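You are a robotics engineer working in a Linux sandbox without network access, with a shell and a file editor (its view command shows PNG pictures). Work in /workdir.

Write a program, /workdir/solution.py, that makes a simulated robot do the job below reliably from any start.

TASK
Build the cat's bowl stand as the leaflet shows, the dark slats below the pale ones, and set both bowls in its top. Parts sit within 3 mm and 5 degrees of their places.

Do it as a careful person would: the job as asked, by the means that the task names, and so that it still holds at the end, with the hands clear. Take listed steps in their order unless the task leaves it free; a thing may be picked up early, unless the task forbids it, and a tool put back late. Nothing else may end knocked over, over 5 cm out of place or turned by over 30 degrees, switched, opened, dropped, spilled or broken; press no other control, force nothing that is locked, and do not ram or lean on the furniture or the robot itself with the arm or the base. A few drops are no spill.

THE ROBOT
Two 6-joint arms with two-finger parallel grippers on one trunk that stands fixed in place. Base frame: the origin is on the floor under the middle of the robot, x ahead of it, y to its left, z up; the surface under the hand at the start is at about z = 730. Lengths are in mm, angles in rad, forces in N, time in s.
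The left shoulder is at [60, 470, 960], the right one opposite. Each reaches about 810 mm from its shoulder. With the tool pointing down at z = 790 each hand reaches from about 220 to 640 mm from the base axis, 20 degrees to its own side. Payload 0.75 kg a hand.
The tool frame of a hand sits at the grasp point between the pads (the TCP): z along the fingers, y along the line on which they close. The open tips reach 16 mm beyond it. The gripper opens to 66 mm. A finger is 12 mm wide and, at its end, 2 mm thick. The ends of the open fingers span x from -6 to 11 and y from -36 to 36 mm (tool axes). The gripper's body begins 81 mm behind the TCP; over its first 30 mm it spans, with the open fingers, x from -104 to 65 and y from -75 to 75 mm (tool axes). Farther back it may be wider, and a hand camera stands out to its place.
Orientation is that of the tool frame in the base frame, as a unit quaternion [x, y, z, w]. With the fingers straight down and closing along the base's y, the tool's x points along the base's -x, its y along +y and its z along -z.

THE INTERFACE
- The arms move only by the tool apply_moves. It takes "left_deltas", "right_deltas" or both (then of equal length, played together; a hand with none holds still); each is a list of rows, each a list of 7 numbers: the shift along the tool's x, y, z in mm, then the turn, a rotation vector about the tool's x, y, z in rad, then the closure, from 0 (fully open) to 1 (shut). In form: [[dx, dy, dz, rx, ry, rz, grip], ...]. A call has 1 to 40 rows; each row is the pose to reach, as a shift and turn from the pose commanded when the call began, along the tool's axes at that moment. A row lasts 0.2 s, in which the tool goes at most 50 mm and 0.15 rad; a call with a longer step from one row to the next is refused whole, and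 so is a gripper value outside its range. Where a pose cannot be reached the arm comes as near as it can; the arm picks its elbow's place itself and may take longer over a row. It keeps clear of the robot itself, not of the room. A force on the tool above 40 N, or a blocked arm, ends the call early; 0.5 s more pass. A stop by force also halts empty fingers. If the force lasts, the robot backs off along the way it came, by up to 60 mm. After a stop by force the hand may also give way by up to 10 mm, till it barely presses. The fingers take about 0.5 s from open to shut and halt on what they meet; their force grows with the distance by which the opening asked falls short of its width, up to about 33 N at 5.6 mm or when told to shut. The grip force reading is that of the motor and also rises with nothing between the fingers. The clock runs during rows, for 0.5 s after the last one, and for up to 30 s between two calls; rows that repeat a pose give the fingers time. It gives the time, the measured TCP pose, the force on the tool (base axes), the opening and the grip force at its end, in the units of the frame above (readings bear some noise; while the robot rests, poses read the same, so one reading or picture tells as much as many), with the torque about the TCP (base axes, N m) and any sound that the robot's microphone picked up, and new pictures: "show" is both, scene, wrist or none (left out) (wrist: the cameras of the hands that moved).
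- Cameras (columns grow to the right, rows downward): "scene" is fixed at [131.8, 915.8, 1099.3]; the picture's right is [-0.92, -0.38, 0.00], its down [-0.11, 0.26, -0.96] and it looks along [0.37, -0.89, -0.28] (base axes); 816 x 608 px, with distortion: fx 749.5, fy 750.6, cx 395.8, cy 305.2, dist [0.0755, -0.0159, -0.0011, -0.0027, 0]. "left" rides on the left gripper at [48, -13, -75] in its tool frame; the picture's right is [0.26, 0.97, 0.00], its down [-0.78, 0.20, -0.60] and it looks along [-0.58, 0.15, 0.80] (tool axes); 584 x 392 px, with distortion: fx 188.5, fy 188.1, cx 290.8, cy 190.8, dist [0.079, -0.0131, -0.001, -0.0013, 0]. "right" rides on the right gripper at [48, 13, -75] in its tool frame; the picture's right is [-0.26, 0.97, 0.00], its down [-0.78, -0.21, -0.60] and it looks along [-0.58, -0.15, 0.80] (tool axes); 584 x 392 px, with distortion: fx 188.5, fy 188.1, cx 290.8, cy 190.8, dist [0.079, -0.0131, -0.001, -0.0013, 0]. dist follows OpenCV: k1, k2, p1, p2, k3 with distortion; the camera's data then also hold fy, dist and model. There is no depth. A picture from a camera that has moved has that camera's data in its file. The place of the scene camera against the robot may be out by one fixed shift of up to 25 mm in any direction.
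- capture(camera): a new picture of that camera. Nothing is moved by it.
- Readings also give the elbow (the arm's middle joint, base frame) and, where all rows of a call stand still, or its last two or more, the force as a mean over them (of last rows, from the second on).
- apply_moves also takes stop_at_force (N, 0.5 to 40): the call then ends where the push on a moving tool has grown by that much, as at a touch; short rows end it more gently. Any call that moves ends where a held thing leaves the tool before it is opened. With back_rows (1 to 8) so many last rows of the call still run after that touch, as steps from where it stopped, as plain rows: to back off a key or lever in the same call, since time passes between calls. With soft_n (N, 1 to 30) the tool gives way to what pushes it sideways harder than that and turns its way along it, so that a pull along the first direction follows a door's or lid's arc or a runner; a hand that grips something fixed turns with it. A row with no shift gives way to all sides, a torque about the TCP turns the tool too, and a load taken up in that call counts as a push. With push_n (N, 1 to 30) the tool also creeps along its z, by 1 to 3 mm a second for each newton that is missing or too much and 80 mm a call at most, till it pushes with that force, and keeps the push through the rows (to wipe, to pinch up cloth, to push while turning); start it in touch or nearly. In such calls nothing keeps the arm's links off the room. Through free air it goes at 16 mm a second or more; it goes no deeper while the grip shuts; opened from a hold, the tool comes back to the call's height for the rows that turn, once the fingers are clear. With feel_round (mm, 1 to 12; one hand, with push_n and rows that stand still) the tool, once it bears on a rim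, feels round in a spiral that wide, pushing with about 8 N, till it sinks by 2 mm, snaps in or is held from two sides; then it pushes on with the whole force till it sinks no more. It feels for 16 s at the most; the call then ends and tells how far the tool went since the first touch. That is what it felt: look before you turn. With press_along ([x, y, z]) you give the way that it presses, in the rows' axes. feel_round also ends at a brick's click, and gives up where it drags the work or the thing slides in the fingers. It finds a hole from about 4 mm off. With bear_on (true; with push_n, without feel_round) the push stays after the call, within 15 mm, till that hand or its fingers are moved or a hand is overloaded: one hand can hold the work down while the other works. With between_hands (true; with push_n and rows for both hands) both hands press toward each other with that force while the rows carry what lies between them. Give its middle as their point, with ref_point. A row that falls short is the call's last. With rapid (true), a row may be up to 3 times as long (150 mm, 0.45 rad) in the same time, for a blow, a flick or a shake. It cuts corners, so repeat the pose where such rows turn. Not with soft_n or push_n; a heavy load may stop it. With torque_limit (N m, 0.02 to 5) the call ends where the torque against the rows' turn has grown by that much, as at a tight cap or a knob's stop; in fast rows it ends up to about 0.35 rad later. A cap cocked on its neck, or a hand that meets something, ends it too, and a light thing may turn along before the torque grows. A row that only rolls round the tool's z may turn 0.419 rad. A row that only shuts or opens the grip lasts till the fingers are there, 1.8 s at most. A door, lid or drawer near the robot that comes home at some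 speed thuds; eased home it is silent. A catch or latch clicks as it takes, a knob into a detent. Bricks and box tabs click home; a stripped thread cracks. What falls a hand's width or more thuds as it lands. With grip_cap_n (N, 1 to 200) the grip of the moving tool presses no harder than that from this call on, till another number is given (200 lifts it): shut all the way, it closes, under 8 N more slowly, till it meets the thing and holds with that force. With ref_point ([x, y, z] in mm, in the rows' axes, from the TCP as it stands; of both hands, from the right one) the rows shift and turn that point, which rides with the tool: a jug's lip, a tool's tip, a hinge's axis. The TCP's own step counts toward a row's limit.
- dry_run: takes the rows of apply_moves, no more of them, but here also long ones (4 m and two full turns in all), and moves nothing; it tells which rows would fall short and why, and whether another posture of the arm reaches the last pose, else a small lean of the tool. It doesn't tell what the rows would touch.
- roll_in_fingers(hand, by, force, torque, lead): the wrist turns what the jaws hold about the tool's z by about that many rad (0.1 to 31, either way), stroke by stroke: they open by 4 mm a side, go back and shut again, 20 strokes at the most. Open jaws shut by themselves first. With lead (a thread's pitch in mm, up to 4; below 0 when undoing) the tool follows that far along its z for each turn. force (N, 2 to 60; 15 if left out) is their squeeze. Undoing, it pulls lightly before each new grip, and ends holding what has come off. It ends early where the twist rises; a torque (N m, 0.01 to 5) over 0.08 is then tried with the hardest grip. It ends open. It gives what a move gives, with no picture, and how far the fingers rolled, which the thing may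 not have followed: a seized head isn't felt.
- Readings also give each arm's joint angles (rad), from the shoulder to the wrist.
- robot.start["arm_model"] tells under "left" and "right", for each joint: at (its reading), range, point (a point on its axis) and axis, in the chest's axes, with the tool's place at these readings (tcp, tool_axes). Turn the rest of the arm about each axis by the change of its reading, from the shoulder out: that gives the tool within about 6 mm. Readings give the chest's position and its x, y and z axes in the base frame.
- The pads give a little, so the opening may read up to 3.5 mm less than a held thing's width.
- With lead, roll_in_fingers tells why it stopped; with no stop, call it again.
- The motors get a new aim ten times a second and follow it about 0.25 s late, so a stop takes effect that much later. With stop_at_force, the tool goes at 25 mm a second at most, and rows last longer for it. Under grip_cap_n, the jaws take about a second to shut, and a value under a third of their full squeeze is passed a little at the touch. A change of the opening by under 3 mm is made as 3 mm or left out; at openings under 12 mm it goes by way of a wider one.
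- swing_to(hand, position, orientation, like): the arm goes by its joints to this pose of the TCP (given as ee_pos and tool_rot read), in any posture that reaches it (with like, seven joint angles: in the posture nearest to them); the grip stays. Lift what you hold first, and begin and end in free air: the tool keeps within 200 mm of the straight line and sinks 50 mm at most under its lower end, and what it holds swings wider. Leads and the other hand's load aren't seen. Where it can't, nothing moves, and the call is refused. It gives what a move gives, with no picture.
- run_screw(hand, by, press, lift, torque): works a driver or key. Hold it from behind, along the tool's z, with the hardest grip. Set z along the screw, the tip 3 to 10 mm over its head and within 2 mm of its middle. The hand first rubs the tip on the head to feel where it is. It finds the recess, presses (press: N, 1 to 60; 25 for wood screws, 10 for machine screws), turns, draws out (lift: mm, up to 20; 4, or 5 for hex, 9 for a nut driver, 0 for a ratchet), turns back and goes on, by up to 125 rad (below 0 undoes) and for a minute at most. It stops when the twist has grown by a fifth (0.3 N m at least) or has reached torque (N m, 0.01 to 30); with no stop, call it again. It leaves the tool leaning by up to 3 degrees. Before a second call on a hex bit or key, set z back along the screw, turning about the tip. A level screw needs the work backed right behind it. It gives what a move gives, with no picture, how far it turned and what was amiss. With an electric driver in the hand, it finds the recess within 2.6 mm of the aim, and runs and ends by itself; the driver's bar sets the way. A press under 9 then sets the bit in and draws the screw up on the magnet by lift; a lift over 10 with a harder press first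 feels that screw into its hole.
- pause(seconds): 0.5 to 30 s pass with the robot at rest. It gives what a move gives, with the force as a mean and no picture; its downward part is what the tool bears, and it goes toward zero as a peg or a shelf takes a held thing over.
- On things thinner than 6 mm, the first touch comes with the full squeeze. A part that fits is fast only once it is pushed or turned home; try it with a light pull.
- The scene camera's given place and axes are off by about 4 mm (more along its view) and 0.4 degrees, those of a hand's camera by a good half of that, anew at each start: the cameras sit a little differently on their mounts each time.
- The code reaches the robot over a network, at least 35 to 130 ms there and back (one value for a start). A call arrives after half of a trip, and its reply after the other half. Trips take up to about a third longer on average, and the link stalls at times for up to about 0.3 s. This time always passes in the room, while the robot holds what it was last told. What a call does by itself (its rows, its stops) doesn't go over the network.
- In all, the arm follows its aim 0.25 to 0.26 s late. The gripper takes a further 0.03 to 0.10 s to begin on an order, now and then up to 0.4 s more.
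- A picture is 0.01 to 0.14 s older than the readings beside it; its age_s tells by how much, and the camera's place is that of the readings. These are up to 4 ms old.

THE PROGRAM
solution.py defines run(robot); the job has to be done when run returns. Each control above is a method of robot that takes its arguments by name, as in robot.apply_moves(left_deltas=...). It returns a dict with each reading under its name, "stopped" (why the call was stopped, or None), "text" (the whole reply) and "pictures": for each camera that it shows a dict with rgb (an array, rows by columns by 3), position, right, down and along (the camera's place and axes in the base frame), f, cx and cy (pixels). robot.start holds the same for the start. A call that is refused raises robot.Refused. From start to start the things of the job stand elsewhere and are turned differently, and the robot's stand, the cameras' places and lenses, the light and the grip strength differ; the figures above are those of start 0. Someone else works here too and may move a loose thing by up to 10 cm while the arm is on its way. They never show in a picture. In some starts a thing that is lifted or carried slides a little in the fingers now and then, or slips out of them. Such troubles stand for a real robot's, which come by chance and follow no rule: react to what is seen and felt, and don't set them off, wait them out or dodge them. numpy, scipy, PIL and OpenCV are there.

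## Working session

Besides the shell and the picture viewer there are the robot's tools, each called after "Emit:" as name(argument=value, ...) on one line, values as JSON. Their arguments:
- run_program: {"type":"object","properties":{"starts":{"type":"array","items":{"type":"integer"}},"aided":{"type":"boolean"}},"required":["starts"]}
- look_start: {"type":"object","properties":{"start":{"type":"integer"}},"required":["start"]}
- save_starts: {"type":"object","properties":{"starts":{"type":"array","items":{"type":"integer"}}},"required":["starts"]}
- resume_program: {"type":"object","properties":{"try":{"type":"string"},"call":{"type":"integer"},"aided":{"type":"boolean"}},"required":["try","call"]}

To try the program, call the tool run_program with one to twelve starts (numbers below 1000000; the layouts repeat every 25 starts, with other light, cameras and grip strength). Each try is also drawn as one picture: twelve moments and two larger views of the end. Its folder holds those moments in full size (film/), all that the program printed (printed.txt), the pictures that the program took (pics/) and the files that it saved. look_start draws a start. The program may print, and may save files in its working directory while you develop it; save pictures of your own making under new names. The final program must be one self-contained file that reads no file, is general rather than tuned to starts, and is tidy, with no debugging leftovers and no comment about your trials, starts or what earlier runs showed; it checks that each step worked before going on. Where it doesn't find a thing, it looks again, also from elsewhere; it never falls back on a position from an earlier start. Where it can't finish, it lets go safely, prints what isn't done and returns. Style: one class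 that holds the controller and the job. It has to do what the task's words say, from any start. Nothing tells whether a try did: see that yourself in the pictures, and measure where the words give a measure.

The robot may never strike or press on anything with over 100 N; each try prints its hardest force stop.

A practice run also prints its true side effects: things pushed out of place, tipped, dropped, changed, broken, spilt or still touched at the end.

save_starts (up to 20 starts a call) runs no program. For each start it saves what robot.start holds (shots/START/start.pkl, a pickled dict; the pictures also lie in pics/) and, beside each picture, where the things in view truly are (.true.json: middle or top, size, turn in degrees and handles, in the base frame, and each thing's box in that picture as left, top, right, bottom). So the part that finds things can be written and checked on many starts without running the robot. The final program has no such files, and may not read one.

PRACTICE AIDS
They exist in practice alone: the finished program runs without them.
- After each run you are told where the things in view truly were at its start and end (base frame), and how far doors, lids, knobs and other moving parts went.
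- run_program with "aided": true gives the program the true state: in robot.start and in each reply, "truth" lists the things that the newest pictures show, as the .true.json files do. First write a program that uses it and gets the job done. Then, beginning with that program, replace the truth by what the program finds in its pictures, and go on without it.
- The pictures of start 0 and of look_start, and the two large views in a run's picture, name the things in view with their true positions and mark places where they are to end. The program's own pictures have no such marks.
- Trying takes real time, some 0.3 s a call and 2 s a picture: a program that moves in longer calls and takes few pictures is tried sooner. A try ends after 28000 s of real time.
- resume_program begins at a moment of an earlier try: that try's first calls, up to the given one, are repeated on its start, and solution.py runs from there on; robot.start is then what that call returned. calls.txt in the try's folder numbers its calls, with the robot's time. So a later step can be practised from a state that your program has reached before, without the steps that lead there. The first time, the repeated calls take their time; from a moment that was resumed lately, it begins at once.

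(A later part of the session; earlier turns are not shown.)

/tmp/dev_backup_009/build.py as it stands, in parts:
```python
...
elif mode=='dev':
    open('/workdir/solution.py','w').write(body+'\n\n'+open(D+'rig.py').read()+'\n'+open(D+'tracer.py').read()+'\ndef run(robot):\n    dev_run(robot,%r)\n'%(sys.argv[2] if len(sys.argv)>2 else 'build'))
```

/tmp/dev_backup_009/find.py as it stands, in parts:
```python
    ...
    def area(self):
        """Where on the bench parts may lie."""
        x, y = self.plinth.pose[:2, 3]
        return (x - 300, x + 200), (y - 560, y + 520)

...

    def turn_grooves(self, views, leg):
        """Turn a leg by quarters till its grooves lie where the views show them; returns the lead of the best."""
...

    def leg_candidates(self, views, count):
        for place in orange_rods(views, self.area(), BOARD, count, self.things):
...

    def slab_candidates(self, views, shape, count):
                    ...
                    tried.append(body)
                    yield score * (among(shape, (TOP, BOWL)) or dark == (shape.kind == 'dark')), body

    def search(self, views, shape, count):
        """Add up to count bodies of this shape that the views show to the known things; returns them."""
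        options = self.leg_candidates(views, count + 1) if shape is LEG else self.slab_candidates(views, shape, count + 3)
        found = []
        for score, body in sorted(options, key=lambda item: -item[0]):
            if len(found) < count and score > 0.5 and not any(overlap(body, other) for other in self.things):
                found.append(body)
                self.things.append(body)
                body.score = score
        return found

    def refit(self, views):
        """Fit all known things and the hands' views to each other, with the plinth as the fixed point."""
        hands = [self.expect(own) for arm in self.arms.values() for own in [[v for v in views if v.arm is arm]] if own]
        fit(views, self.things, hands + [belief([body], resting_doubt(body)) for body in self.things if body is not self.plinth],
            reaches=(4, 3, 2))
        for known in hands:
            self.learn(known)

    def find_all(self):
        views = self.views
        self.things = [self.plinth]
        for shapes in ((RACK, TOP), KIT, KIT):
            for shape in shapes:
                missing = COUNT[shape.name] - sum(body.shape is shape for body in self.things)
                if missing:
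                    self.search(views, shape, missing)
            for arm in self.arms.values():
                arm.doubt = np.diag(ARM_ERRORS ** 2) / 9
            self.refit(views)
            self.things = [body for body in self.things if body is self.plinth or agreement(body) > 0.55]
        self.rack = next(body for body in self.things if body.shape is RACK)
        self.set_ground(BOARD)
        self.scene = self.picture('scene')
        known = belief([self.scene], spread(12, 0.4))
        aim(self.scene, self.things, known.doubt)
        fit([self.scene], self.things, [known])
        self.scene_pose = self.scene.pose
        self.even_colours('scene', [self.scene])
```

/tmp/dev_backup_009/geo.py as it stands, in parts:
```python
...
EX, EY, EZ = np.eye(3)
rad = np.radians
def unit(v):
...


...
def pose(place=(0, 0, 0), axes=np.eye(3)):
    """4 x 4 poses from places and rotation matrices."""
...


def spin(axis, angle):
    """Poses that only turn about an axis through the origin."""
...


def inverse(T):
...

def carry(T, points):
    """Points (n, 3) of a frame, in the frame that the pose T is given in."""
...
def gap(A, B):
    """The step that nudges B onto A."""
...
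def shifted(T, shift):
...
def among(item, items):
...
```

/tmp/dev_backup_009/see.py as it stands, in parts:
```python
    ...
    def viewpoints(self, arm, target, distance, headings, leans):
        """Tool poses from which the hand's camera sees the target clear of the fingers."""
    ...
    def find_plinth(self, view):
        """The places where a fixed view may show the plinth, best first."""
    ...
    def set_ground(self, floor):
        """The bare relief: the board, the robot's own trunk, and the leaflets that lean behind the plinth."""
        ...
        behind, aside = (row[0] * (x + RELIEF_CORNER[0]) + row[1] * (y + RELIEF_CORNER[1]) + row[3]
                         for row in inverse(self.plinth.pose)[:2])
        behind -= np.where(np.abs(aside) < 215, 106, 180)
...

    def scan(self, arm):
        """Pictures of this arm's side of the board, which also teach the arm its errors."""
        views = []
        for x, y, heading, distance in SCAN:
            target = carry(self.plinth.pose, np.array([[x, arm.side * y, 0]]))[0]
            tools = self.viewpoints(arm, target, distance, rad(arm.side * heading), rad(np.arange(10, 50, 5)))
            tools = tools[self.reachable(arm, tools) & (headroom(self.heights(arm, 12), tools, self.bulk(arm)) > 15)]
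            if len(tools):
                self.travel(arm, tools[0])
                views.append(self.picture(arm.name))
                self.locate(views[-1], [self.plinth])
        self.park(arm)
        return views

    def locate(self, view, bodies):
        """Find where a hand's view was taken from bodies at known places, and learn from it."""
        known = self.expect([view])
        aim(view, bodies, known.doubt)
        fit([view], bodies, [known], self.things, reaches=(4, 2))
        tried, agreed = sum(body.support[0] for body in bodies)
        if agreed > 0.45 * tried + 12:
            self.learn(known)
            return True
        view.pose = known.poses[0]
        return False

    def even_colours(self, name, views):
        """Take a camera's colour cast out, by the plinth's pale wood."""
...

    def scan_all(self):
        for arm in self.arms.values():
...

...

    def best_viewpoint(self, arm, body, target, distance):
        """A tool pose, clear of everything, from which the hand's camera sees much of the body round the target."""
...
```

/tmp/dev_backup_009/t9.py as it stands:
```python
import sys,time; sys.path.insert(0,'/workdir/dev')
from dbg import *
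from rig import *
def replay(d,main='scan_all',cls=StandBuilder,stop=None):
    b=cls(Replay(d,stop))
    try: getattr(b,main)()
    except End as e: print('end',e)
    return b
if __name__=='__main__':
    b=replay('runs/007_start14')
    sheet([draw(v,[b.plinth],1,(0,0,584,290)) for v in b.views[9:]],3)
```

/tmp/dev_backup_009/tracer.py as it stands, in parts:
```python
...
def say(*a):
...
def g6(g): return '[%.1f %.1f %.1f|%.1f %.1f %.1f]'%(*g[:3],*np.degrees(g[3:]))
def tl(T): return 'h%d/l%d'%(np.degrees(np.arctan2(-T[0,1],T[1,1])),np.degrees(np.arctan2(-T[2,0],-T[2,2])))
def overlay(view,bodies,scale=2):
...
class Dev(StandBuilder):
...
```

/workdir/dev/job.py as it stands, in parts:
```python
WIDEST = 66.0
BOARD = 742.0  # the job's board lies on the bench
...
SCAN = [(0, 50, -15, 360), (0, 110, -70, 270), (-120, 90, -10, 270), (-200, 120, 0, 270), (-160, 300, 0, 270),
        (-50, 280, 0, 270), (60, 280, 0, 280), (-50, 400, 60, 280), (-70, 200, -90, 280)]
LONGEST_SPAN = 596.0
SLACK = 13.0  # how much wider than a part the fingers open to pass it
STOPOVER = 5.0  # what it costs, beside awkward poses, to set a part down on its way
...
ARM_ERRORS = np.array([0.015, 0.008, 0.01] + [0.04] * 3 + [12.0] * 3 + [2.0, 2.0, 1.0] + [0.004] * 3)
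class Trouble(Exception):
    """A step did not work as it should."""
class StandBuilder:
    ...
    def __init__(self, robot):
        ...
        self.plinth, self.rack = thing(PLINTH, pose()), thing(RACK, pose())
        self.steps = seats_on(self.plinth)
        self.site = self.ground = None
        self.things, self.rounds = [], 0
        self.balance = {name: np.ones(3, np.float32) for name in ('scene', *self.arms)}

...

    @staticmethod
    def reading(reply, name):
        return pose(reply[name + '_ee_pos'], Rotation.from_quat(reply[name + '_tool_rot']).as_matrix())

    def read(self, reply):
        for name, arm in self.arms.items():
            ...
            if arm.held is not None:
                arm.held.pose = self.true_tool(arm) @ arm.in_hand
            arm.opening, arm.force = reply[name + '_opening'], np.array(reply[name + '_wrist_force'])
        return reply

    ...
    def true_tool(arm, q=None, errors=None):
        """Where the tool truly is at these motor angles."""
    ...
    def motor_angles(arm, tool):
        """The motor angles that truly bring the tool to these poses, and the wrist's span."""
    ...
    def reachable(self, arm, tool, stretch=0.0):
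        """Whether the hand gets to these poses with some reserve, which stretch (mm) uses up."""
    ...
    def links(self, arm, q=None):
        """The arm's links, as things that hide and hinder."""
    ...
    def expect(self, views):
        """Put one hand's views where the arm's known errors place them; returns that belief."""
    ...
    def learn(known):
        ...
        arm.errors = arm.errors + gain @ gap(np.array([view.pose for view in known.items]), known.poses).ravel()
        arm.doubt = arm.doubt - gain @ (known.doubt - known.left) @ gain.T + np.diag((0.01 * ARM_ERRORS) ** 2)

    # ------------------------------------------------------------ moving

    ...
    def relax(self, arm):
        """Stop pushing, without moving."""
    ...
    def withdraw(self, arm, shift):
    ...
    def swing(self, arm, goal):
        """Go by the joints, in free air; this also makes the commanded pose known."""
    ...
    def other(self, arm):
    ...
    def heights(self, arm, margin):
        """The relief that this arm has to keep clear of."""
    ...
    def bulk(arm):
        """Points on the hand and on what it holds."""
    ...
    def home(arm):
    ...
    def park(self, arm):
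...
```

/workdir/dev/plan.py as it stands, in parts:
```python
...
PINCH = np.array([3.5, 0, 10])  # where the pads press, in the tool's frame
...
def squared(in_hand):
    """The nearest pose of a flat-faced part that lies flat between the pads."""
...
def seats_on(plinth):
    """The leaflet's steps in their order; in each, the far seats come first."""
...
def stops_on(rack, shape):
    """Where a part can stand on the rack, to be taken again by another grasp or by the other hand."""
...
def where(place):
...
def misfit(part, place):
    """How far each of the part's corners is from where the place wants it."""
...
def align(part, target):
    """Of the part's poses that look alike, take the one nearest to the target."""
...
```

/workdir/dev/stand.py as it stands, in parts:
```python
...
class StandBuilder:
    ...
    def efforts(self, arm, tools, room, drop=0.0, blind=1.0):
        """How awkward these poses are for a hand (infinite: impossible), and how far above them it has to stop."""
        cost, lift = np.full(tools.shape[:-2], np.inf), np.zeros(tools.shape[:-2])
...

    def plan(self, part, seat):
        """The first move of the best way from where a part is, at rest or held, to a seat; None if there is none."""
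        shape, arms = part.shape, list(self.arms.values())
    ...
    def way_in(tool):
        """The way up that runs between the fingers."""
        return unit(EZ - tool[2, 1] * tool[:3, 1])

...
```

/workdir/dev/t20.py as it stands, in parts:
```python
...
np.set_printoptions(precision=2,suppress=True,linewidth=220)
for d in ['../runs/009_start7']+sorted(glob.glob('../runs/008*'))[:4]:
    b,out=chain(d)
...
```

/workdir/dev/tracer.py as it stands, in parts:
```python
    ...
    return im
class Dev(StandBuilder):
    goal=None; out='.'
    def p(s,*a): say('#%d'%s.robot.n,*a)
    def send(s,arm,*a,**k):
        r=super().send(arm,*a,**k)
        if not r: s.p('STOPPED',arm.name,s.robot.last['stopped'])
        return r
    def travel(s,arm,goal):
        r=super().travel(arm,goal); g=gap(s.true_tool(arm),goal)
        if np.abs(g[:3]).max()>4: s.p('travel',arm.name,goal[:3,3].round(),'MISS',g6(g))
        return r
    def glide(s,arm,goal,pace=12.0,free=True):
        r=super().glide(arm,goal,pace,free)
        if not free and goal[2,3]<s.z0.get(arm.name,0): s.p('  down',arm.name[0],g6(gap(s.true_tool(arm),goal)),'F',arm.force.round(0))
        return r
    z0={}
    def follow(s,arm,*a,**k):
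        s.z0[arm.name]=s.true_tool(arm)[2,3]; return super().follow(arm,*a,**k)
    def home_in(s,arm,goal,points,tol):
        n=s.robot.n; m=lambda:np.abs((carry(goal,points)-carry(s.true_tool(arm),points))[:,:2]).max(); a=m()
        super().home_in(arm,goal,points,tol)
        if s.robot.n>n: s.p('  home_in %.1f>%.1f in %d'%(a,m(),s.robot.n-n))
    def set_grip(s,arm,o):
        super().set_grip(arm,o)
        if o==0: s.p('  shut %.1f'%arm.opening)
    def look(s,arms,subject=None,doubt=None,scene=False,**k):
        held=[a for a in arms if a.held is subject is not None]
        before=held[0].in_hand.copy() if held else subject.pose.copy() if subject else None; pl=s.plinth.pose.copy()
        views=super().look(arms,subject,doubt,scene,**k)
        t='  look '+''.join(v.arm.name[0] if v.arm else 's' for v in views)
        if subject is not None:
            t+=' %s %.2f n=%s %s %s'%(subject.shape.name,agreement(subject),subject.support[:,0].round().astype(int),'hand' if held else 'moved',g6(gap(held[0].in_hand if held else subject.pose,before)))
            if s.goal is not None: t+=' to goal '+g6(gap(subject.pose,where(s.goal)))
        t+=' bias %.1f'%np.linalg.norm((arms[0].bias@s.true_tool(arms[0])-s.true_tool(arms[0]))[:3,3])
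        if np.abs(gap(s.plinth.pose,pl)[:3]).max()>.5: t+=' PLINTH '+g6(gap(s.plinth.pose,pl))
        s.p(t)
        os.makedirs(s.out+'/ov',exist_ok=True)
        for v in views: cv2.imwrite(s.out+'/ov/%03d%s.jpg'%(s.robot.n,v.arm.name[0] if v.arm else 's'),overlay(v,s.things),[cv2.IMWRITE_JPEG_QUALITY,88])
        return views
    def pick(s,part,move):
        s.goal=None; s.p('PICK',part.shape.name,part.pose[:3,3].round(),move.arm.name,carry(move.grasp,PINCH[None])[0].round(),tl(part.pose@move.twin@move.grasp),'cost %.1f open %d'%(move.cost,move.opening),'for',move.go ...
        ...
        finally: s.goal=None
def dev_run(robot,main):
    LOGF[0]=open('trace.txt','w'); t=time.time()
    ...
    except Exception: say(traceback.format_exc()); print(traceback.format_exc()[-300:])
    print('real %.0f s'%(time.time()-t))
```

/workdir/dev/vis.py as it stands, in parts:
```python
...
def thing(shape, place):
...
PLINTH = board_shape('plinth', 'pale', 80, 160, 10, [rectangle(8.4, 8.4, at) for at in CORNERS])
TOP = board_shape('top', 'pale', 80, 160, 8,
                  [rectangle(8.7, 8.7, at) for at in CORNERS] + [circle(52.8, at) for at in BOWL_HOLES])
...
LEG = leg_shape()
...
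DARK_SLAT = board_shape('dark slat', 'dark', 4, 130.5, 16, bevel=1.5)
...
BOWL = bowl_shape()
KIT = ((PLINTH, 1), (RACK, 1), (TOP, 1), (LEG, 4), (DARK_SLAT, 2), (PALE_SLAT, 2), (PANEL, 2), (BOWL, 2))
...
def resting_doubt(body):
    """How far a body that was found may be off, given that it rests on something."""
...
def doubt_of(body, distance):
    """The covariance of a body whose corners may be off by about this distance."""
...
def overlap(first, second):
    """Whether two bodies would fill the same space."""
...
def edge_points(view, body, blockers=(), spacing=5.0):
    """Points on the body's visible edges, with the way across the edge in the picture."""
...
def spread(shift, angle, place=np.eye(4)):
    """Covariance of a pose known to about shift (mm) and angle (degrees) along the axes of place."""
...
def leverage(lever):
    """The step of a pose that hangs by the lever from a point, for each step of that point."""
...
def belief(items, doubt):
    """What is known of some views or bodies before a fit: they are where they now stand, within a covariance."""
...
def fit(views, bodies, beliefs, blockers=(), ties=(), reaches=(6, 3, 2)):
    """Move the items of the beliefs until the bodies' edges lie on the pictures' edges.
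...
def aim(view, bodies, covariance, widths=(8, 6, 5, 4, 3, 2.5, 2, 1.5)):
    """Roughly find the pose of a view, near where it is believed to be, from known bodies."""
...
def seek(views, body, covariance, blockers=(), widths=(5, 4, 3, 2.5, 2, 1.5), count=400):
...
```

```bash
cd /workdir/dev; cat > ed.py <<'E'
def sub(f,a,b,n=1):
    s=open(f).read(); assert s.count(a)>=1,(f,a); open(f,'w').write(s.replace(a,b) if n==0 else s.replace(a,b,n))
def cut(f,a,b,new):
    s=open(f).read(); i=s.index(a); j=s.index(b,i) if b else len(s); open(f,'w').write(s[:i]+new+s[j:])
E
python - <<'E'
from ed import *
sub('see.py','for row in inverse(self.plinth.pose)[:2])','for row in inverse(self.site)[:2])')
cut('see.py','    def scan(self','    def even_colours','''    def scan(self, arm):
        """Pictures of this arm's side of the board, one by one; each round takes them from other places."""
        self.park(self.other(arm))
        twist, shift = 35 * np.sin(2.1 * self.rounds), 45 * np.sin(self.rounds * np.array([1.3, 2.7]))
        for x, y, heading, distance in SCAN:
            target = carry(self.site, np.array([[x + shift[0], arm.side * (y + shift[1]), 0]]))[0]
            tools = self.viewpoints(arm, target, distance, rad(arm.side * (heading + twist)), rad(np.arange(10, 50, 5)))
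            tools = tools[self.reachable(arm, tools)]
            tools = tools[headroom(self.heights(arm, 12), tools, self.bulk(arm)) > 15]
            if len(tools):
                self.travel(arm, tools[0])
                yield self.picture(arm.name)
        self.park(arm)

    def locate(self, view):
        """Find from the plinth where a hand's view was taken, and learn from it; returns whether that worked."""
        known = self.expect([view])
        aim(view, [self.plinth], known.doubt)
        fit([view], [self.plinth], [known], reaches=(4, 2))
        tried, agreed = self.plinth.support[0]
        if agreed > 0.45 * tried + 12:
            self.learn(known)
            return True
        view.pose = known.poses[0]
        return False

''')
cut('see.py','    def scan_all(self','    def best_viewpoint','''    def calibrate(self, site):
        """Scan round the plinth that may be at this site, learning the arms' errors; returns the views if it is."""
        self.site = self.plinth.pose = site
        self.things, views = [self.plinth], []
        self.set_ground(BOARD + 110)
        for arm in self.arms.values():
            arm.errors, arm.doubt = np.zeros(len(ARM_ERRORS)), np.diag(ARM_ERRORS ** 2)
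            own, located = zip(*[(view, self.locate(view)) for view in self.scan(arm)])
            if sum(located) < 3:
                return None
            self.even_colours(arm.name, own)
            views += own
        return views

    def pictures(self, arms, scene=True):
        return [self.picture(name) for name in [arm.name for arm in arms] + ['scene'] * scene]

    def adjust(self, views, doubts, ties=()):
        """Fit the views, and some bodies that are given with their doubts, to all else that is known.

        Returns what came out for the hands.
        """
        subjects = [body for body, _ in doubts]
        held = [arm.held for arm in self.arms.values()]
        rest = [body for body in self.things if not among(body, subjects + held)]
        hands = [[view for view in views if view.arm is arm] for arm in self.arms.values()]
        hands = [self.expect(own) for own in hands if own]
        beliefs = [belief([view], spread(0.4, 0.03)) for view in views if not view.arm]
        beliefs += [belief([body], doubt) for body, doubt in doubts]
        if among(self.plinth, rest):
            frame = [self.plinth] + [body for body in rest if body.seat]
            for body in frame[1:]:
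                body.pose = where(body.seat)
            slope = np.vstack([leverage(body.pose[:3, 3] - self.plinth.pose[:3, 3]) for body in frame])
            play = block_diag(spread(0.01, 0.001), *[spread(0.3, 0.4)] * (len(frame) - 1))
            beliefs.append(belief(frame, slope @ spread((0.3, 0.3, 0.1), (0.03, 0.03, 0.08)) @ slope.T + play))
        others = [belief([body], doubt_of(body, 0.3 if body is self.rack else 1.5))
                  for body in rest if body is not self.plinth and not body.seat]
        fit(views, subjects + rest, hands + beliefs + others, ties=ties, reaches=(5, 3, 2))
        for known in others:
            known.items[0].pose = known.poses[0]
        return hands

    def second_guess(self, views, part, doubt):
        """Search more widely for a part, and move it if it fits clearly better elsewhere; returns whether it did."""
        guess, others = thing(part.shape, part.pose), [body for body in self.things if body is not part]
        seek(views, guess, doubt, others)
        fit(views, [guess], [belief([guess], doubt)], others, reaches=(3, 2))
        better = merit(guess) > merit(part) + 3 + 0.04 * part.support[:, 0].sum() and agreement(guess) > 0.5
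        if better:
            part.pose = guess.pose
        return better

    def look(self, views, part, distance):
        """Measure where a resting part is, which may have moved by some distance; returns whether it is seen."""
        hands = self.adjust(views, [(part, doubt_of(part, 1.2))])
        lengthwise = spread((0, 0.2 * part.shape.bounds[1, 1], 0), 0, part.pose)
        if self.second_guess(views, part, doubt_of(part, distance) + lengthwise):
            hands = self.adjust(views, [(part, doubt_of(part, 1.2))])
        for known in hands:
            self.learn(known)
        return agreement(part) > 0.55

    def watch(self, views):
        """Measure where the part in the first view's hand is: in the fingers, and against all else."""
        arm, part = views[0].arm, views[0].arm.held
        flat = not among(part.shape, (TOP, BOWL))
        play = spread((1, 0.5, 1), (0.8, 1.2, 0.6)) if flat else spread(1, 2)
        slide = spread((4, 0.5, 4), (0.8, 5, 0.8)) if flat else spread((3, 2, 3), (8, 5, 4))
        for last in (False, True):
            in_hand = squared(arm.in_hand) if flat else arm.in_hand
            lever = leverage(in_hand[:3, 3] - PINCH)
            part.pose = self.true_tool(arm) @ in_hand
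            hands = self.adjust(views, [(part, spread(50, 50))], [(views[0], part, in_hand, lever @ play @ lever.T)])
            lever = np.kron(np.eye(2), views[0].pose[:3, :3]) @ lever
            slid = not last and self.second_guess(views, part, lever @ slide @ lever.T)
            arm.in_hand = inverse(views[0].pose) @ part.pose
            if not slid:
                break
        for known in hands:
            self.learn(known)
        part.pose = self.true_tool(arm) @ arm.in_hand

    def examine(self, part):
        """Look at a resting part with each hand in turn; returns the views."""
        views = []
        for arm in self.arms.values():
            self.park(self.other(arm))
            end = carry(part.pose, np.outer([-0.6, 0.6], part.shape.bounds[1] * EY))
            for distance in (170, 260):
                if self.point_camera(arm, part, end[np.argmax(arm.side * end[:, 1])], distance):
                    views.append(self.picture(arm.name))
        return views + [self.picture('scene')]

''')
cut('see.py','    def best_viewpoint',None,'''    def point_camera(self, arm, body, target, distance):
        """Go where the hand's camera sees much of the body round the target; returns whether there is such a place."""
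        tools = self.viewpoints(arm, target, distance, rad(np.arange(0, 360, 20)), rad([0, 15, 30, 45]))
        tools = tools[self.reachable(arm, tools)]
        tools = tools[headroom(self.heights(arm, 30), tools, self.bulk(arm)) > 20]
        view, scores = Record(**vars(arm.lens)), []
        view.robot = self.links(self.other(arm))
        for view.pose in tools:
            points = carry(body.pose, edge_points(view, body, self.things).points)
            scores.append(np.sum(np.exp(-np.linalg.norm(points - target, axis=1) / 80)))
        if scores:
            self.travel(arm, tools[np.argmax(scores)])
        return bool(scores)
''')
sub('job.py','''    @staticmethod
    def learn(known):
        """Update an arm's errors from where its pictures turned out to be taken."""
        arm = known.items[0].arm
''','''    def learn(self, known):
        """Update an arm's errors from where its pictures turned out to be taken; the rest is its bias there."""
        arm, last = known.items[0].arm, known.items[-1]
''')
sub('job.py','''np.diag((0.01 * ARM_ERRORS) ** 2)
''','''np.diag((0.01 * ARM_ERRORS) ** 2)
        arm.bias = self.true_tool(arm, last.q) @ inverse(last.pose)
''')
# the tool is believed to be where the last picture put it
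sub('job.py','arm.held.pose = self.true_tool(arm) @ arm.in_hand','arm.held.pose = self.seen_tool(arm) @ arm.in_hand')
sub('job.py','''    @staticmethod
    def true_mount(''','''    def seen_tool(self, arm):
        """Where the tool is, given the last picture from about here."""
        return inverse(arm.bias) @ self.true_tool(arm)

    @staticmethod
    def true_mount(''')
sub('see.py','''            self.learn(known)
        part.pose = self.true_tool(arm) @ arm.in_hand
''','''            self.learn(known)
''')

sub('find.py','x, y = self.plinth.pose[:2, 3]','x, y = self.site[:2, 3]')
cut('find.py','    def turn_grooves','    def leg_candidates','''    def turn_grooves(self, views, leg, lead=0.0):
        """Turn a leg by quarters if its grooves fit the views better so, by the lead; returns whether it did."""
        views, others = best_views(views, leg, 7, self.things), [body for body in self.things if body is not leg]
        options = [thing(LEG, leg.pose @ spin(EZ, quarter * np.pi / 2)) for quarter in range(4)]
        for option in options:
            fit(views, [option], [belief([option], spread(1.5, 3))], others, reaches=(2, 2))
        best = max(options, key=lambda option: merit(option) + lead * (option is options[0]))
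        if best is not options[0]:
            leg.pose = best.pose
        return best is not options[0]

''')
sub('find.py','dark == (shape.kind == \'dark\')), body','dark == (shape is DARK_SLAT)), body')
sub('find.py','among(shape, (TOP, BOWL)) or','among(shape, (PLINTH, TOP, BOWL)) or')
cut('find.py','    def search(self',None,'''    def search(self, views, shape, count):
        """Add up to count bodies of this shape that the views show to the known things; returns whether any is."""
        options = self.leg_candidates(views, count + 1) if shape is LEG else self.slab_candidates(views, shape, count + 3)
        found = 0
        for score, body in sorted(options, key=lambda item: -item[0]):
            if found < count and score > 0.5 and not any(overlap(body, other) for other in self.things):
                found += 1
                base = next((base for base in (self.plinth, self.rack) if base.shape is shape), None)
                if base:
                    half_turn = spin(EZ, np.pi * (body.pose[0, 0] < 0))
                    base.pose, body = body.pose @ half_turn, base
                self.things.append(body)
                for seat in self.seats:
                    if seat.base is body and seat.part:
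                        seat.part.pose = where(seat)
                        self.things.append(seat.part)
        return found > 0

    def missing(self):
        """The shapes of which some are not accounted for, with their number."""
        counts = [(shape, count - sum(body.shape is shape for body in self.things)) for shape, count in KIT]
        return [(shape, count) for shape, count in counts if count]

    def forget(self, body):
        """Strike out a thing that is not where it was thought to be, with all that is built on it."""
        if body.seat and among(self.plinth, self.things):
            body.seat.part = body.seat = None
        self.things = [other for other in self.things if other is not body and not (other.seat and other.seat.base is body)]

    def refit(self, views):
        """Fit all things and the views to each other, and forget what the views do not bear out."""
        held = [arm.held for arm in self.arms.values()]
        for arm in self.arms.values():
            arm.doubt = np.diag(ARM_ERRORS ** 2) / 9
        loose = [body for body in self.things if not body.seat and not among(body, [self.plinth, *held])]
        for known in self.adjust(views, [(body, resting_doubt(body)) for body in loose]):
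            self.learn(known)
        for body in [body for body in self.things if not among(body, held)]:
            if agreement(body) < (0.55 if among(body, loose) else 0.4 * (body.support[:, 0].sum() > 80)):
                self.forget(body)

    def search_all(self, views):
        """Search the views for all that is missing; the large things first, as they hide others."""
        for size in (130, 0, 0):
            missing = [(shape, count) for shape, count in self.missing() if shape.bounds[1, 1] > size + 2]
            if any([self.search(views, shape, count) for shape, count in missing]):
                self.refit(views)
        self.set_ground(BOARD)

    def take_stock(self):
        """Look over the whole board anew."""
        self.rounds += 1
        self.set_ground(BOARD + 110)
        views = [view for arm in self.arms.values() for view in self.scan(arm)]
        self.refit(views)
        self.search_all(views)

    def survey(self):
        """Find the plinth, learn the errors of arms and cameras, and find the parts."""
        for arm in self.arms.values():
            self.swing(arm, self.home(arm))
        for guess in range(4):
            views = self.calibrate(self.find_plinth(self.picture('scene'))[guess])
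            if views:
                break
            for arm in self.arms.values():
                self.park(arm)
        else:
            raise Trouble('the plinth is not to be seen')
        self.search_all(views)
        scene = self.picture('scene')
        known = belief([scene], spread(12, 0.4))
        aim(scene, self.things, known.doubt)
        fit([scene], self.things, [known])
        self.scene_pose = scene.pose
        self.even_colours('scene', [scene])
''')
sub('job.py','''        self.steps = seats_on(self.plinth)
''','''        self.steps = seats_on(self.plinth)
        self.seats = [seat for step in self.steps for seat in step]
''')
sub('job.py','self.site = self.ground = None','self.site = self.ground = self.last = None')
sub('job.py',"arm.opening, arm.force = reply[name + '_opening'], np.array(reply[name + '_wrist_force'])","arm.opening = reply[name + '_opening']")
E
cat > work.py <<'E'
    # ------------------------------------------------------------ planning

    def room(self, part, margin, slack=SLACK, cost=0.0, stretch=0.0):
        """What a hand that is about this part has to keep clear of, by the margin."""
        others = [body for body in self.things if body is not part]
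        return Record(tight=relief(others, self.ground, margin), wide=relief(others, self.ground, 6), cost=cost,
                      opening=part.shape.width + slack, hand=hand_points(part.shape.width + slack), stretch=stretch)

    def efforts(self, arm, tools, room, drop=0.0, blind=1.0):
        """How awkward these poses are for a hand (infinite: impossible), and how far above them it has to stop."""
        cost, lift = np.full(tools.shape[:-2], np.inf), np.zeros(tools.shape[:-2])
        fine = (tools[..., 2, 2] < -0.4) & (np.abs(tools[..., 2, 1]) < 0.75)
        fine[fine] = self.reachable(arm, shifted(tools[fine], 30 * EZ), room.stretch)
        lift[fine] = np.maximum(-headroom(room.tight, tools[fine], room.hand), 0)
        tools = shifted(tools, lift[..., None] * EZ)
        fine[fine] = (lift[fine] <= drop + room.stretch) & self.reachable(arm, tools[fine], room.stretch)
        tools = tools[fine]
        q, span = self.motor_angles(arm, tools)
        cost[fine] = (2 * (1 + tools[:, 2, 2]) + 2 * blind * np.maximum(tools[:, 2, 0], 0) + lift[fine] / 12
                      + np.clip(-headroom(room.wide, tools, room.hand) / 6, 0, 1) + np.maximum(span / 15 - 38.3, 0)
                      + 4 * np.maximum(np.abs(q[:, 4] - 1.15) - 0.55, 0) + np.maximum(np.abs(q[:, 5]) - 2.4, 0))
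        return cost, lift

    def plan(self, part, seat):
        """The first move of the best way from where a part is, at rest or held, to a seat; None if there is none."""
        shape, arms = part.shape, list(self.arms.values())
        holder = next((arm for arm in arms if arm.held is part), None)
        room = self.room(part, 2)
        tighter = self.room(part, 1, stretch=STRETCH) if holder else self.room(part, 0, 4, STOPOVER)
        strays = relief([body for body in self.things if not body.seat and not among(body, (part, self.plinth, self.rack))], 0, 3)
        stops = [stop for stop in stops_on(self.rack, shape)
                 if among(self.rack, self.things) and headroom(strays, where(stop), shape.points) > 0]
        if headroom(strays, where(seat), shape.points) < 0:
            return None
        goals = [(seat, 0.0)]

        def moves(arm, grasps, space):
            """For each grasp, the cost of the cheapest goal to carry the part to, and which that is."""
            costs = np.array([self.efforts(arm, where(goal) @ grasps, space, goal.drop, 1.0 if goal is seat else 0.3)[0] + rest
                              for goal, rest in goals])
            return costs.min(0), costs.argmin(0)

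        def first_move(place, onward, spaces):
            options = []
            for arm, (cost, choice) in zip(arms, onward):
                rows = np.flatnonzero(np.isfinite(cost))
                for space in spaces if len(rows) else ():
                    tools = (place @ shape.twins)[:, None] @ shape.grasps[rows]
                    total = self.efforts(arm, tools, space, blind=0.3)[0] + (cost + shape.grasp_cost)[rows] + space.cost
                    twin, k = np.unravel_index(total.argmin(), total.shape)
                    options.append(Record(cost=total[twin, k], arm=arm, twin=shape.twins[twin], opening=space.opening,
                                          grasp=shape.grasps[rows[k]], goal=goals[choice[rows[k]]][0]))
            return min(options, key=lambda option: option.cost, default=Record(cost=np.inf))

        for stopovers in range(3):
            onward = [moves(arm, shape.grasps, room) for arm in arms]
            if holder:
                cost, choice = moves(holder, inverse(holder.in_hand @ shape.twins), tighter)
                k = cost.argmin()
                best = Record(cost=cost[k], arm=holder, twin=shape.twins[k], goal=goals[choice[k]][0])
            else:
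                best = first_move(part.pose, onward, (room, tighter))
            if best.cost < STOPOVER * (stopovers + 1) + 1 or holder and best.goal is seat and np.isfinite(best.cost):
                break
            goals = [(seat, 0.0)] + [(stop, STOPOVER + first_move(where(stop), onward, (room,)).cost) for stop in stops]
        best.part, best.seat = part, seat
        return best if np.isfinite(best.cost) else None

    def choose(self, step):
        """The next move for a step of the leaflet: on with the part in work, else with one that lies, else the easiest."""
        held = [arm.held for arm in self.arms.values() if arm.held]
        for seat in step:
            loose = [body for body in self.things if body.shape is seat.shape and not body.seat]
            groups = [held] if held else [[body for body in loose if body is self.last],
                                          [body for body in loose if abs(body.pose[2, 2]) < 0.9], loose]
            for parts in () if seat.part else groups:
                moves = [move for move in (self.plan(part, seat) for part in parts if among(part, loose)) if move]
                if moves:
                    return min(moves, key=lambda move: move.cost)
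        raise Trouble(f'no {step[0].shape.name} is found within reach')

    # ------------------------------------------------------------ handling

    @staticmethod
    def way_out(tool):
        """The way up that runs between the fingers."""
        return unit(EZ - tool[2, 1] * tool[:3, 1])

    def pick(self, move):
        """Take a part up, unless a close look calls for another plan."""
        arm, part = move.arm, move.part
        self.park(self.other(arm))
        planned = part.pose = part.pose @ move.twin
        way = self.way_out(planned @ move.grasp)
        hover = shifted(planned @ move.grasp, 50 * way)
        self.travel(arm, shifted(hover, max(5 - headroom(self.heights(arm, 4), hover, hand_points(WIDEST)), 0) * EZ))
        views = self.pictures([arm])
        if not self.look(views, part, 4):
            return self.find_again(part)
        turned = part.shape is LEG and self.turn_grooves(views, part, 5)
        if turned or np.linalg.norm(part.pose[:3, 3] - planned[:3, 3]) > 4:
            return
        self.set_grip(arm, move.opening)
        tool = arm.bias @ part.pose @ move.grasp
        self.lower(arm, shifted(tool, 26 * way), way)
        self.lower(arm, tool, way, free=False)
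        if gap(self.true_tool(arm), tool)[:3] @ way < 5.5:
            self.set_grip(arm, 0)
        if not arm.grip == 1 or abs(arm.opening + 1 - part.shape.width) > 4.5:
            self.let_go(arm, move.opening)
            self.find_again(part)
            raise Trouble(f'the fingers missed the {part.shape.name}')
        arm.held, arm.in_hand = part, inverse(self.seen_tool(arm)) @ part.pose
        arm.in_hand[1, 3] = inverse(move.grasp)[1, 3]
        self.withdraw(arm, 40 * EZ)
        self.watch(self.pictures([arm], scene=False))

    def let_go(self, arm, opening):
        self.relax(arm)
        arm.held = None
        self.set_grip(arm, opening)
        self.withdraw(arm, 55 * self.way_out(self.true_tool(arm)))
        self.set_grip(arm, WIDEST)

    def find_again(self, part):
        """Look for a part near where it was thought to be, and forget it if it is not there."""
        views = self.examine(part)
        if not self.look(views, part, 12):
            self.forget(part)
            raise Trouble(f'the {part.shape.name} is not where it was')
        if part.shape is LEG:
            self.turn_grooves(views, part, 2)

    def carry_to(self, arm, goal, height, aside=0.0, free=True):
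        """Lower the held part to a height over its goal; returns whether it got there."""
        tool = arm.bias @ shifted(where(goal) @ pose(aside * EX), height * EZ) @ inverse(arm.in_hand)
        if not self.reachable(arm, tool, STRETCH + 2):
            raise Trouble(f'the {goal.name} is out of reach with this grasp')
        self.lower(arm, tool, free=free)
        return misfit(arm.held, goal)[:, 2].max() < height + 6

    def thread(self, eyes, goal):
        """Bring the held part into the mouth of its holes or grooves, trying anew where it catches."""
        arm = eyes[0]
        for aside in (0, 0, 1.2, -1.2, 0):
            self.watch(self.pictures(eyes))
            if self.carry_to(arm, goal, goal.entry + 6, aside):
                if not goal.entry:
                    return
                self.watch(self.pictures(eyes, scene=False))
                self.carry_to(arm, goal, goal.entry - 8, aside, free=False)
                self.watch(self.pictures(eyes))
                if misfit(arm.held, goal)[:, 2].max() < goal.entry - 3.5:
                    return
            self.withdraw(arm, (goal.entry + 22 - misfit(arm.held, goal)[:, 2].min()) * EZ)
        raise Trouble(f'the {goal.name} does not go in')

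    def put(self, move):
        """Set the held part down at the move's goal, and check where it is then."""
        arm, part, goal = move.arm, move.part, move.goal
        arm.in_hand, other, eyes = arm.in_hand @ move.twin, self.other(arm), [arm]
        self.park(other)
        self.travel(arm, shifted(where(goal), (goal.entry + 24) * EZ) @ inverse(arm.in_hand))
        if goal.entry and part.shape.bounds[1, 1] > 100:
            ends = carry(part.pose, np.outer([-0.9, 0.9], part.shape.bounds[1] * EY))
            eyes += [other] * self.point_camera(other, part, ends[np.argmax(other.side * ends[:, 1])], 190)
        self.thread(eyes, goal)
        room = self.room(part, 1)
        lift = -headroom(room.tight, where(goal) @ inverse(arm.in_hand), room.hand)
        lift = np.clip(lift, -2, max(goal.entry - 8, 3))
        for height in [*np.arange(goal.entry - 28, lift + 4, -20), lift]:
            if not self.carry_to(arm, goal, height, free=False):
                break
        self.let_go(arm, room.opening)
        part.pose = where(goal)
        views = self.pictures(eyes)
        if not self.look(views, part, 5) or not self.sits(part, goal) or \
                part.shape is LEG and self.turn_grooves(views, part, 5):
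            self.find_again(part)
        if goal is move.seat:
            if not self.sits(part, goal):
                raise Trouble(f'the {goal.name} does not sit right')
            goal.part, part.seat = part, goal

    @staticmethod
    def sits(part, place):
        align(part, where(place))
        return (np.abs(misfit(part, place)) < (5, 5, 2.8)).all()

    # ------------------------------------------------------------ the job

    def recover(self):
        """After trouble: see what the hands still hold, and look for what is missing."""
        for arm in self.arms.values():
            if arm.held:
                self.set_grip(arm, 0)
                if arm.opening < 3:
                    self.forget(arm.held)
                    self.let_go(arm, 30)
        if self.missing():
            self.take_stock()

    def work(self):
        """Fill the seats in the leaflet's order, till all are done or troubles get too many."""
        troubles = 0
        for _ in range(150):
            step = next((step for step in self.steps if not all(seat.part for seat in step)), None)
            if step is None:
                return
            try:
                if troubles:
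                    self.recover()
                move = self.choose(step)
                self.last = move.part
                if not move.arm.held:
                    self.pick(move)
                    continue
                self.put(move)
                troubles *= move.goal is not move.seat
            except (Trouble, self.robot.Refused) as trouble:
                self.note(trouble)
                troubles += 1
                if troubles > 6:
                    raise

    def note(self, trouble):
        pass

    def build(self):
        try:
            self.survey()
            self.work()
        except (Trouble, self.robot.Refused) as trouble:
            print('Giving up:', trouble)
        for arm in self.arms.values():
            self.park(arm)
        undone = [seat.name for seat in self.seats if not seat.part]
        print('Not done: ' + ', '.join(undone) if undone else 'The stand is built and both bowls are in it.')
E
python - <<'E'
from ed import *
sub('job.py','SLACK = 13.0','STRETCH = 3.0  # how much of its reserve in reach a hand may use for a part that it already holds\nSLACK = 13.0')
cut('tracer.py','class Dev','def dev_run','''class Dev(StandBuilder):
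    goal=None; out='.'; save=True
    def p(s,*a): say('#%d'%s.robot.n,*a)
    def note(s,t): s.p('TROUBLE',t)
    def travel(s,arm,goal):
        r=super().travel(arm,goal); g=gap(s.true_tool(arm),goal)
        if np.abs(g[:3]).max()>8: s.p('travel',arm.name,goal[:3,3].round(),'MISS',g6(g))
        return r
    def lower(s,arm,goal,way=EZ,free=True):
        super().lower(arm,goal,way,free); g=gap(s.true_tool(arm),goal)
        h=misfit(arm.held,s.goal)[:,2] if arm.held and s.goal else None
        s.p('  down' if not free else '  low',g6(g),'F%.0f'%s.robot.last[arm.name+'_wrist_force'][2],'' if h is None else 'h %.1f..%.1f'%(h.min(),h.max()))
    def set_grip(s,arm,o):
        super().set_grip(arm,o)
        if o==0: s.p('  shut %.1f'%arm.opening)
    def report(s,tag,views,part,g,pl):
        t='  %s %s %.2f n=%s %s'%(tag,''.join(v.arm.name[0] if v.arm else 's' for v in views),agreement(part),part.support[:,0].round().astype(int),g6(g))
        if s.goal is not None: t+=' goal '+g6(gap(part.pose,where(s.goal)))
        a=views[0].arm; bias=np.linalg.norm((s.seen_tool(a)-s.true_tool(a))[:3,3]) if a else 0
        if bias>1: t+=' bias %.1f'%bias
        if np.abs(gap(s.plinth.pose,pl)[:3]).max()>.7: t+=' PLINTH '+g6(gap(s.plinth.pose,pl))
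        for b in s.things:
            if b is not part and hasattr(b,'support') and b.support[:,0].sum()>50 and agreement(b)<.4: t+=' ?%s%s %.2f/%d'%(b.shape.name,b.pose[:2,3].round().astype(int),agreement(b),b.support[:,0].sum())
        s.p(t); s.dump(views)
    def dump(s,views):
        if not s.save: return
        os.makedirs(s.out+'/ov',exist_ok=True)
        for v in views: cv2.imwrite(s.out+'/ov/%03d%s.jpg'%(v.n,v.arm.name[0] if v.arm else 's'),overlay(v,s.things),[cv2.IMWRITE_JPEG_QUALITY,85])
    def picture(s,name):
        v=super().picture(name); v.n=s.robot.n; return v
    def second_guess(s,views,part,doubt):
        m,T=merit(part),part.pose; r=super().second_guess(views,part,doubt)
        if r: s.p('  GUESS merit was %.1f'%m,g6(gap(part.pose,T)))
        return r
    def turn_grooves(s,views,leg,lead=0.0):
        r=super().turn_grooves(views,leg,lead)
        if r and lead: s.p('  GROOVES turned')
        return r
    def look(s,views,part,distance):
        T,pl=part.pose,s.plinth.pose; r=super().look(views,part,distance); s.report('look',views,part,gap(part.pose,T),pl); return r
    def watch(s,views):
        a=views[0].arm; T,pl=a.in_hand.copy(),s.plinth.pose; super().watch(views); s.report('watch',views,a.held,gap(a.in_hand,T),pl)
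    def forget(s,b):
        s.p('FORGET',b.shape.name,b.pose[:3,3].round(),'%.2f'%agreement(b) if hasattr(b,'support') else ''); super().forget(b)
    def search_all(s,views):
        old=list(s.things); super().search_all(views)
        s.p('FOUND',' '.join('%s%s:%.2f'%(b.shape.name,b.pose[:3,3].round().astype(int).tolist(),agreement(b)) for b in s.things if not among(b,old)) if s.rounds else len(s.things),'MISSING',[(a.name,n) for a,n in s.missing()])
        if s.rounds or s.missing(): s.dump(views)
    def pick(s,move):
        part=move.part; s.goal=None; s.p('PICK',part.shape.name,part.pose[:3,3].round(),move.arm.name,carry(move.grasp,PINCH[None])[0].round(),tl(part.pose@move.twin@move.grasp),'cost %.1f open %d'%(move.cost,move.opening),'for',move.goal.name)
        return super().pick(move)
    def put(s,move):
        s.goal=move.goal; s.p('PUT',move.goal.name,where(move.goal)[:3,3].round(),tl(where(move.goal)@inverse(move.arm.in_hand@move.twin)))
        try: return super().put(move)
        finally: s.goal=None
''')
sub('tracer.py',"print('real %.0f s'%(time.time()-t))","say('real %.0f s'%(time.time()-t),'cpu %.0f'%time.process_time(),'undone',[x.name for x in b.seats if not x.part])")
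sub('t9.py',"main='scan_all'","main='survey'")
E
python build.py dev build; cat > t21.py <<'E'
from t9 import *
exec(open('tracer.py').read())
Dev.save=False
t=time.time()
b=replay('../runs/009_start7','survey',Dev); print(time.time()-t)
for x in b.things: print(x.shape.name,x.pose[:3,3].round(1),'%.2f'%agreement(x))
for step in b.steps:
    t=time.time(); m=b.choose(step); print(m.seat.name,m.goal.name,m.arm.name,m.cost,time.time()-t)
E
python t21.py
```

```text
#41 FOUND 15 MISSING []
20.51434326171875
plinth [547.3  44.6 755. ] 0.93
rack [397.2  45.8 750.2] 0.95
top [509.5 343.3 768. ] 0.97
leg [342.2  55.2 789.1] 0.67
leg [455.6  77.1 774. ] 0.85
leg [341.5 -48.1 789.2] 0.75
leg [356.6 106.1 789. ] 0.80
dark slat [ 501.  -154.9  758.5] 0.76
dark slat [ 500.8 -223.5  757.5] 0.52
pale slat [ 500.1 -257.   758.3] 0.82
pale slat [ 500.8 -188.5  758. ] 0.76
end panel [565.4 463.1 773.8] 0.50
end panel [425.4 464.4 774.1] 0.61
bowl [ 572.8 -339.7  782.7] 0.75
bowl [ 388.2 -380.6  782.5] 0.64
far right leg rack left 7.0457832833229945 0.8239116668701172
far dark slat rack right 9.372602818954967 0.5804929733276367
far pale slat rack right 8.902611643742857 0.537461519241333
right end panel rack left 5.37587619008657 0.23081326484680176
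top top left 0.944897601255283 0.02938699722290039
right bowl right bowl right 0.5869655170777118 0.8031501770019531
```

```bash
cd /workdir/dev; python - <<'E'
from ed import *
sub('work.py','''        troubles = 0
        for _ in range(150):''','''        troubles, troubled = 0, bool(self.missing())
        for _ in range(150):''')
sub('work.py','''                if troubles:
                    self.recover()
''','''                if troubled:
                    troubled = False
                    self.recover()
''')
sub('work.py','                troubles += 1\n','                troubles, troubled = troubles + 1, True\n')
E
python build.py dev build
```

```text
(no output)
```

Emit:
run_program(starts=[26,27,28])

```text
start 26: the program ran to its end; ended at 1251 s after 811 calls; force stops 1, the hardest at 44 N; side effects: stand bowl1 is still touched; picture: runs/012_start26/film.png
truly, at the start (base frame, mm): grooved leg middle [468.0, -42.0, 774.0], turned -62.0 degrees; grooved leg middle [366.0, -79.0, 789.0], turned 100.0 degrees; grooved leg middle [334.0, 20.0, 756.0], turned -113.0 degrees; grooved leg middle [359.0, -22.0, 789.0], turned 49.0 degrees; dark side slat middle [515.0, -138.0, 758.0], turned 0.0 degrees; dark side slat middle [515.0, -206.0, 758.0], turned 0.0 degrees; pale side slat middle [515.0, -172.0, 758.0], turned 0.0 degrees; pale side slat middle [515.0, -240.0, 758.0], turned 0.0 degrees; end panel middle [435.0, 480.0, 774.0], turned 0.0 degrees; end panel middle [575.0, 480.0, 774.0], turned 0.0 degrees; stand top middle [520.0, 360.0, 768.0], turned 0.0 degrees; cat bowl middle [407.0, -382.0, 763.0], turned -74.0 degrees; cat bowl middle [609.0, -319.0, 763.0], turned 89.0 degrees; stand plinth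 middle [560.0, 62.0, 753.0], turned -90.0 degrees; bowl stand job board middle [595.0, 62.0, 745.0], turned -90.0 degrees; bowl stand leaflet middle [766.0, 62.0, 875.0], turned -90.0 degrees
truly, at the end (base frame, mm): grooved leg middle [621.0, 199.0, 797.0], turned 179.0 degrees; grooved leg middle [501.0, 202.0, 797.0], turned -91.0 degrees; grooved leg middle [614.0, -81.0, 797.0], turned 179.0 degrees; grooved leg middle [494.0, -78.0, 797.0], turned -1.0 degrees; dark side slat middle [617.0, 60.0, 781.0], turned -91.0 degrees; dark side slat middle [497.0, 62.0, 781.0], turned 89.0 degrees; pale side slat middle [497.0, 62.0, 812.0], turned 89.0 degrees; pale side slat middle [617.0, 59.0, 812.0], turned 89.0 degrees; end panel middle [554.0, -79.0, 797.0], turned -1.0 degrees; end panel middle [560.0, 201.0, 797.0], turned -1.0 degrees; stand top middle [557.0, 61.0, 837.0], turned 89.0 degrees; cat bowl middle [296.0, -324.0, 881.0], turned -59.0 degrees; cat bowl middle [558.0, -5.0, 828.0], turned 72.0 degrees; scrap tray middle [612.0, -450.0, 741.0], turned -90.0 degrees
Giving up: there is no clear way for the right hand
~~^^^^^^^^^^^^^^^^^^^^^
  File "solution.py", line 1761, in travel
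    r=super().travel(arm,goal); g=gap(s.true_tool(arm),goal)
  File "solution.py", line 1120, in travel
    raise Trouble(f'there is no clear way for the {arm.name} hand')
<run_path>.Trouble: there is no clear way for the right hand

start 27: the program ran to its end; ended at 982 s after 730 calls; force stops 0; side effects: none; picture: runs/012_start27/film.png
truly, at the start (base frame, mm): grooved leg middle [366.0, 173.0, 789.0], turned 34.0 degrees; grooved leg middle [373.0, 234.0, 789.0], turned -13.0 degrees; grooved leg middle [376.0, -92.0, 789.0], turned 11.0 degrees; grooved leg middle [346.0, -148.0, 789.0], turned 37.0 degrees; dark side slat middle [515.0, -138.0, 758.0], turned 0.0 degrees; dark side slat middle [515.0, -206.0, 758.0], turned 0.0 degrees; pale side slat middle [515.0, -172.0, 758.0], turned 0.0 degrees; pale side slat middle [515.0, -240.0, 758.0], turned 0.0 degrees; end panel middle [435.0, 480.0, 774.0], turned 0.0 degrees; end panel middle [575.0, 480.0, 774.0], turned 0.0 degrees; stand top middle [520.0, 360.0, 768.0], turned 0.0 degrees; cat bowl middle [440.0, -323.0, 763.0], turned -90.0 degrees; cat bowl middle [590.0, -323.0, 763.0], turned -90.0 degrees; stand plinth middle [560.0, 62.0, 753.0], turned -90.0 degrees; bowl stand job board middle [595.0, 62.0, 745.0], turned -90.0 degrees; bowl stand leaflet middle [766.0, 62.0, 875.0], turned -90.0 degrees
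truly, at the end (base frame, mm): grooved leg middle [621.0, 203.0, 797.0], turned -180.0 degrees; grooved leg middle [501.0, 202.0, 797.0], turned -90.0 degrees; grooved leg middle [504.0, -78.0, 797.0], turned 0.0 degrees; grooved leg middle [624.0, -77.0, 797.0], turned 91.0 degrees; dark side slat middle [503.0, 61.0, 781.0], turned 91.0 degrees; pale side slat middle [503.0, 62.0, 812.0], turned 90.0 degrees; end panel middle [562.0, 202.0, 797.0], turned 1.0 degrees; stand top middle [562.0, 62.0, 837.0], turned 91.0 degrees; cat bowl middle [562.0, 127.0, 828.0], turned -128.0 degrees; cat bowl middle [563.0, -2.0, 828.0], turned -67.0 degrees; scrap tray middle [612.0, -450.0, 741.0], turned -90.0 degrees; clogged filter middle [695.0, -450.0, 747.0], turned -90.0 degrees
The stand is built and both bowls are in it.

start 28: the program ran to its end; ended at 531 s after 341 calls; force stops 0; side effects: stand slat3 is still touched; picture: runs/012_start28/film.png
truly, at the start (base frame, mm): grooved leg middle [342.0, 157.0, 789.0], turned 168.0 degrees; grooved leg middle [389.0, 239.0, 789.0], turned -46.0 degrees; grooved leg middle [450.0, 212.0, 789.0], turned 5.0 degrees; grooved leg middle [553.0, -316.0, 789.0], turned 91.0 degrees; dark side slat middle [515.0, -138.0, 758.0], turned 0.0 degrees; dark side slat middle [515.0, -206.0, 758.0], turned 0.0 degrees; pale side slat middle [515.0, -172.0, 758.0], turned 0.0 degrees; pale side slat middle [366.0, -131.0, 758.0], turned 89.0 degrees; end panel middle [435.0, 480.0, 774.0], turned 0.0 degrees; end panel middle [575.0, 480.0, 774.0], turned 0.0 degrees; stand top middle [520.0, 360.0, 768.0], turned 0.0 degrees; cat bowl middle [428.0, -396.0, 762.0], turned 69.0 degrees;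 cat bowl middle [674.0, -305.0, 763.0], turned -124.0 degrees; stand plinth middle [560.0, 62.0, 753.0], turned -90.0 degrees; bowl stand job board middle [595.0, 62.0, 745.0], turned -90.0 degrees
truly, at the end (base frame, mm): grooved leg middle [620.0, -78.0, 797.0], turned 90.0 degrees; grooved leg middle [500.0, 202.0, 797.0], turned -91.0 degrees; grooved leg middle [620.0, 202.0, 797.0], turned 180.0 degrees; grooved leg middle [500.0, -78.0, 797.0], turned 0.0 degrees; dark side slat middle [620.0, 62.0, 781.0], turned 90.0 degrees; dark side slat middle [500.0, 62.0, 781.0], turned 90.0 degrees; pale side slat middle [310.0, -400.0, 978.0], turned 2.0 degrees; pale side slat middle [620.0, 62.0, 812.0], turned 90.0 degrees; end panel middle [435.0, 480.0, 774.0], turned 0.0 degrees; end panel middle [575.0, 480.0, 774.0], turned 0.0 degrees; stand top middle [520.0, 360.0, 768.0], turned 0.0 degrees; cat bowl middle [428.0, -396.0, 762.0], turned 69.0 degrees; cat bowl middle [674.0, -305.0, 763.0], turned -124.0 degrees; scrap tray middle [612.0, -450.0, 741.0], turned -90.0 degrees
Giving up: no pale slat is found within reach
Not done: near pale slat, right end panel, left end panel, top, right bowl, left bowl
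```

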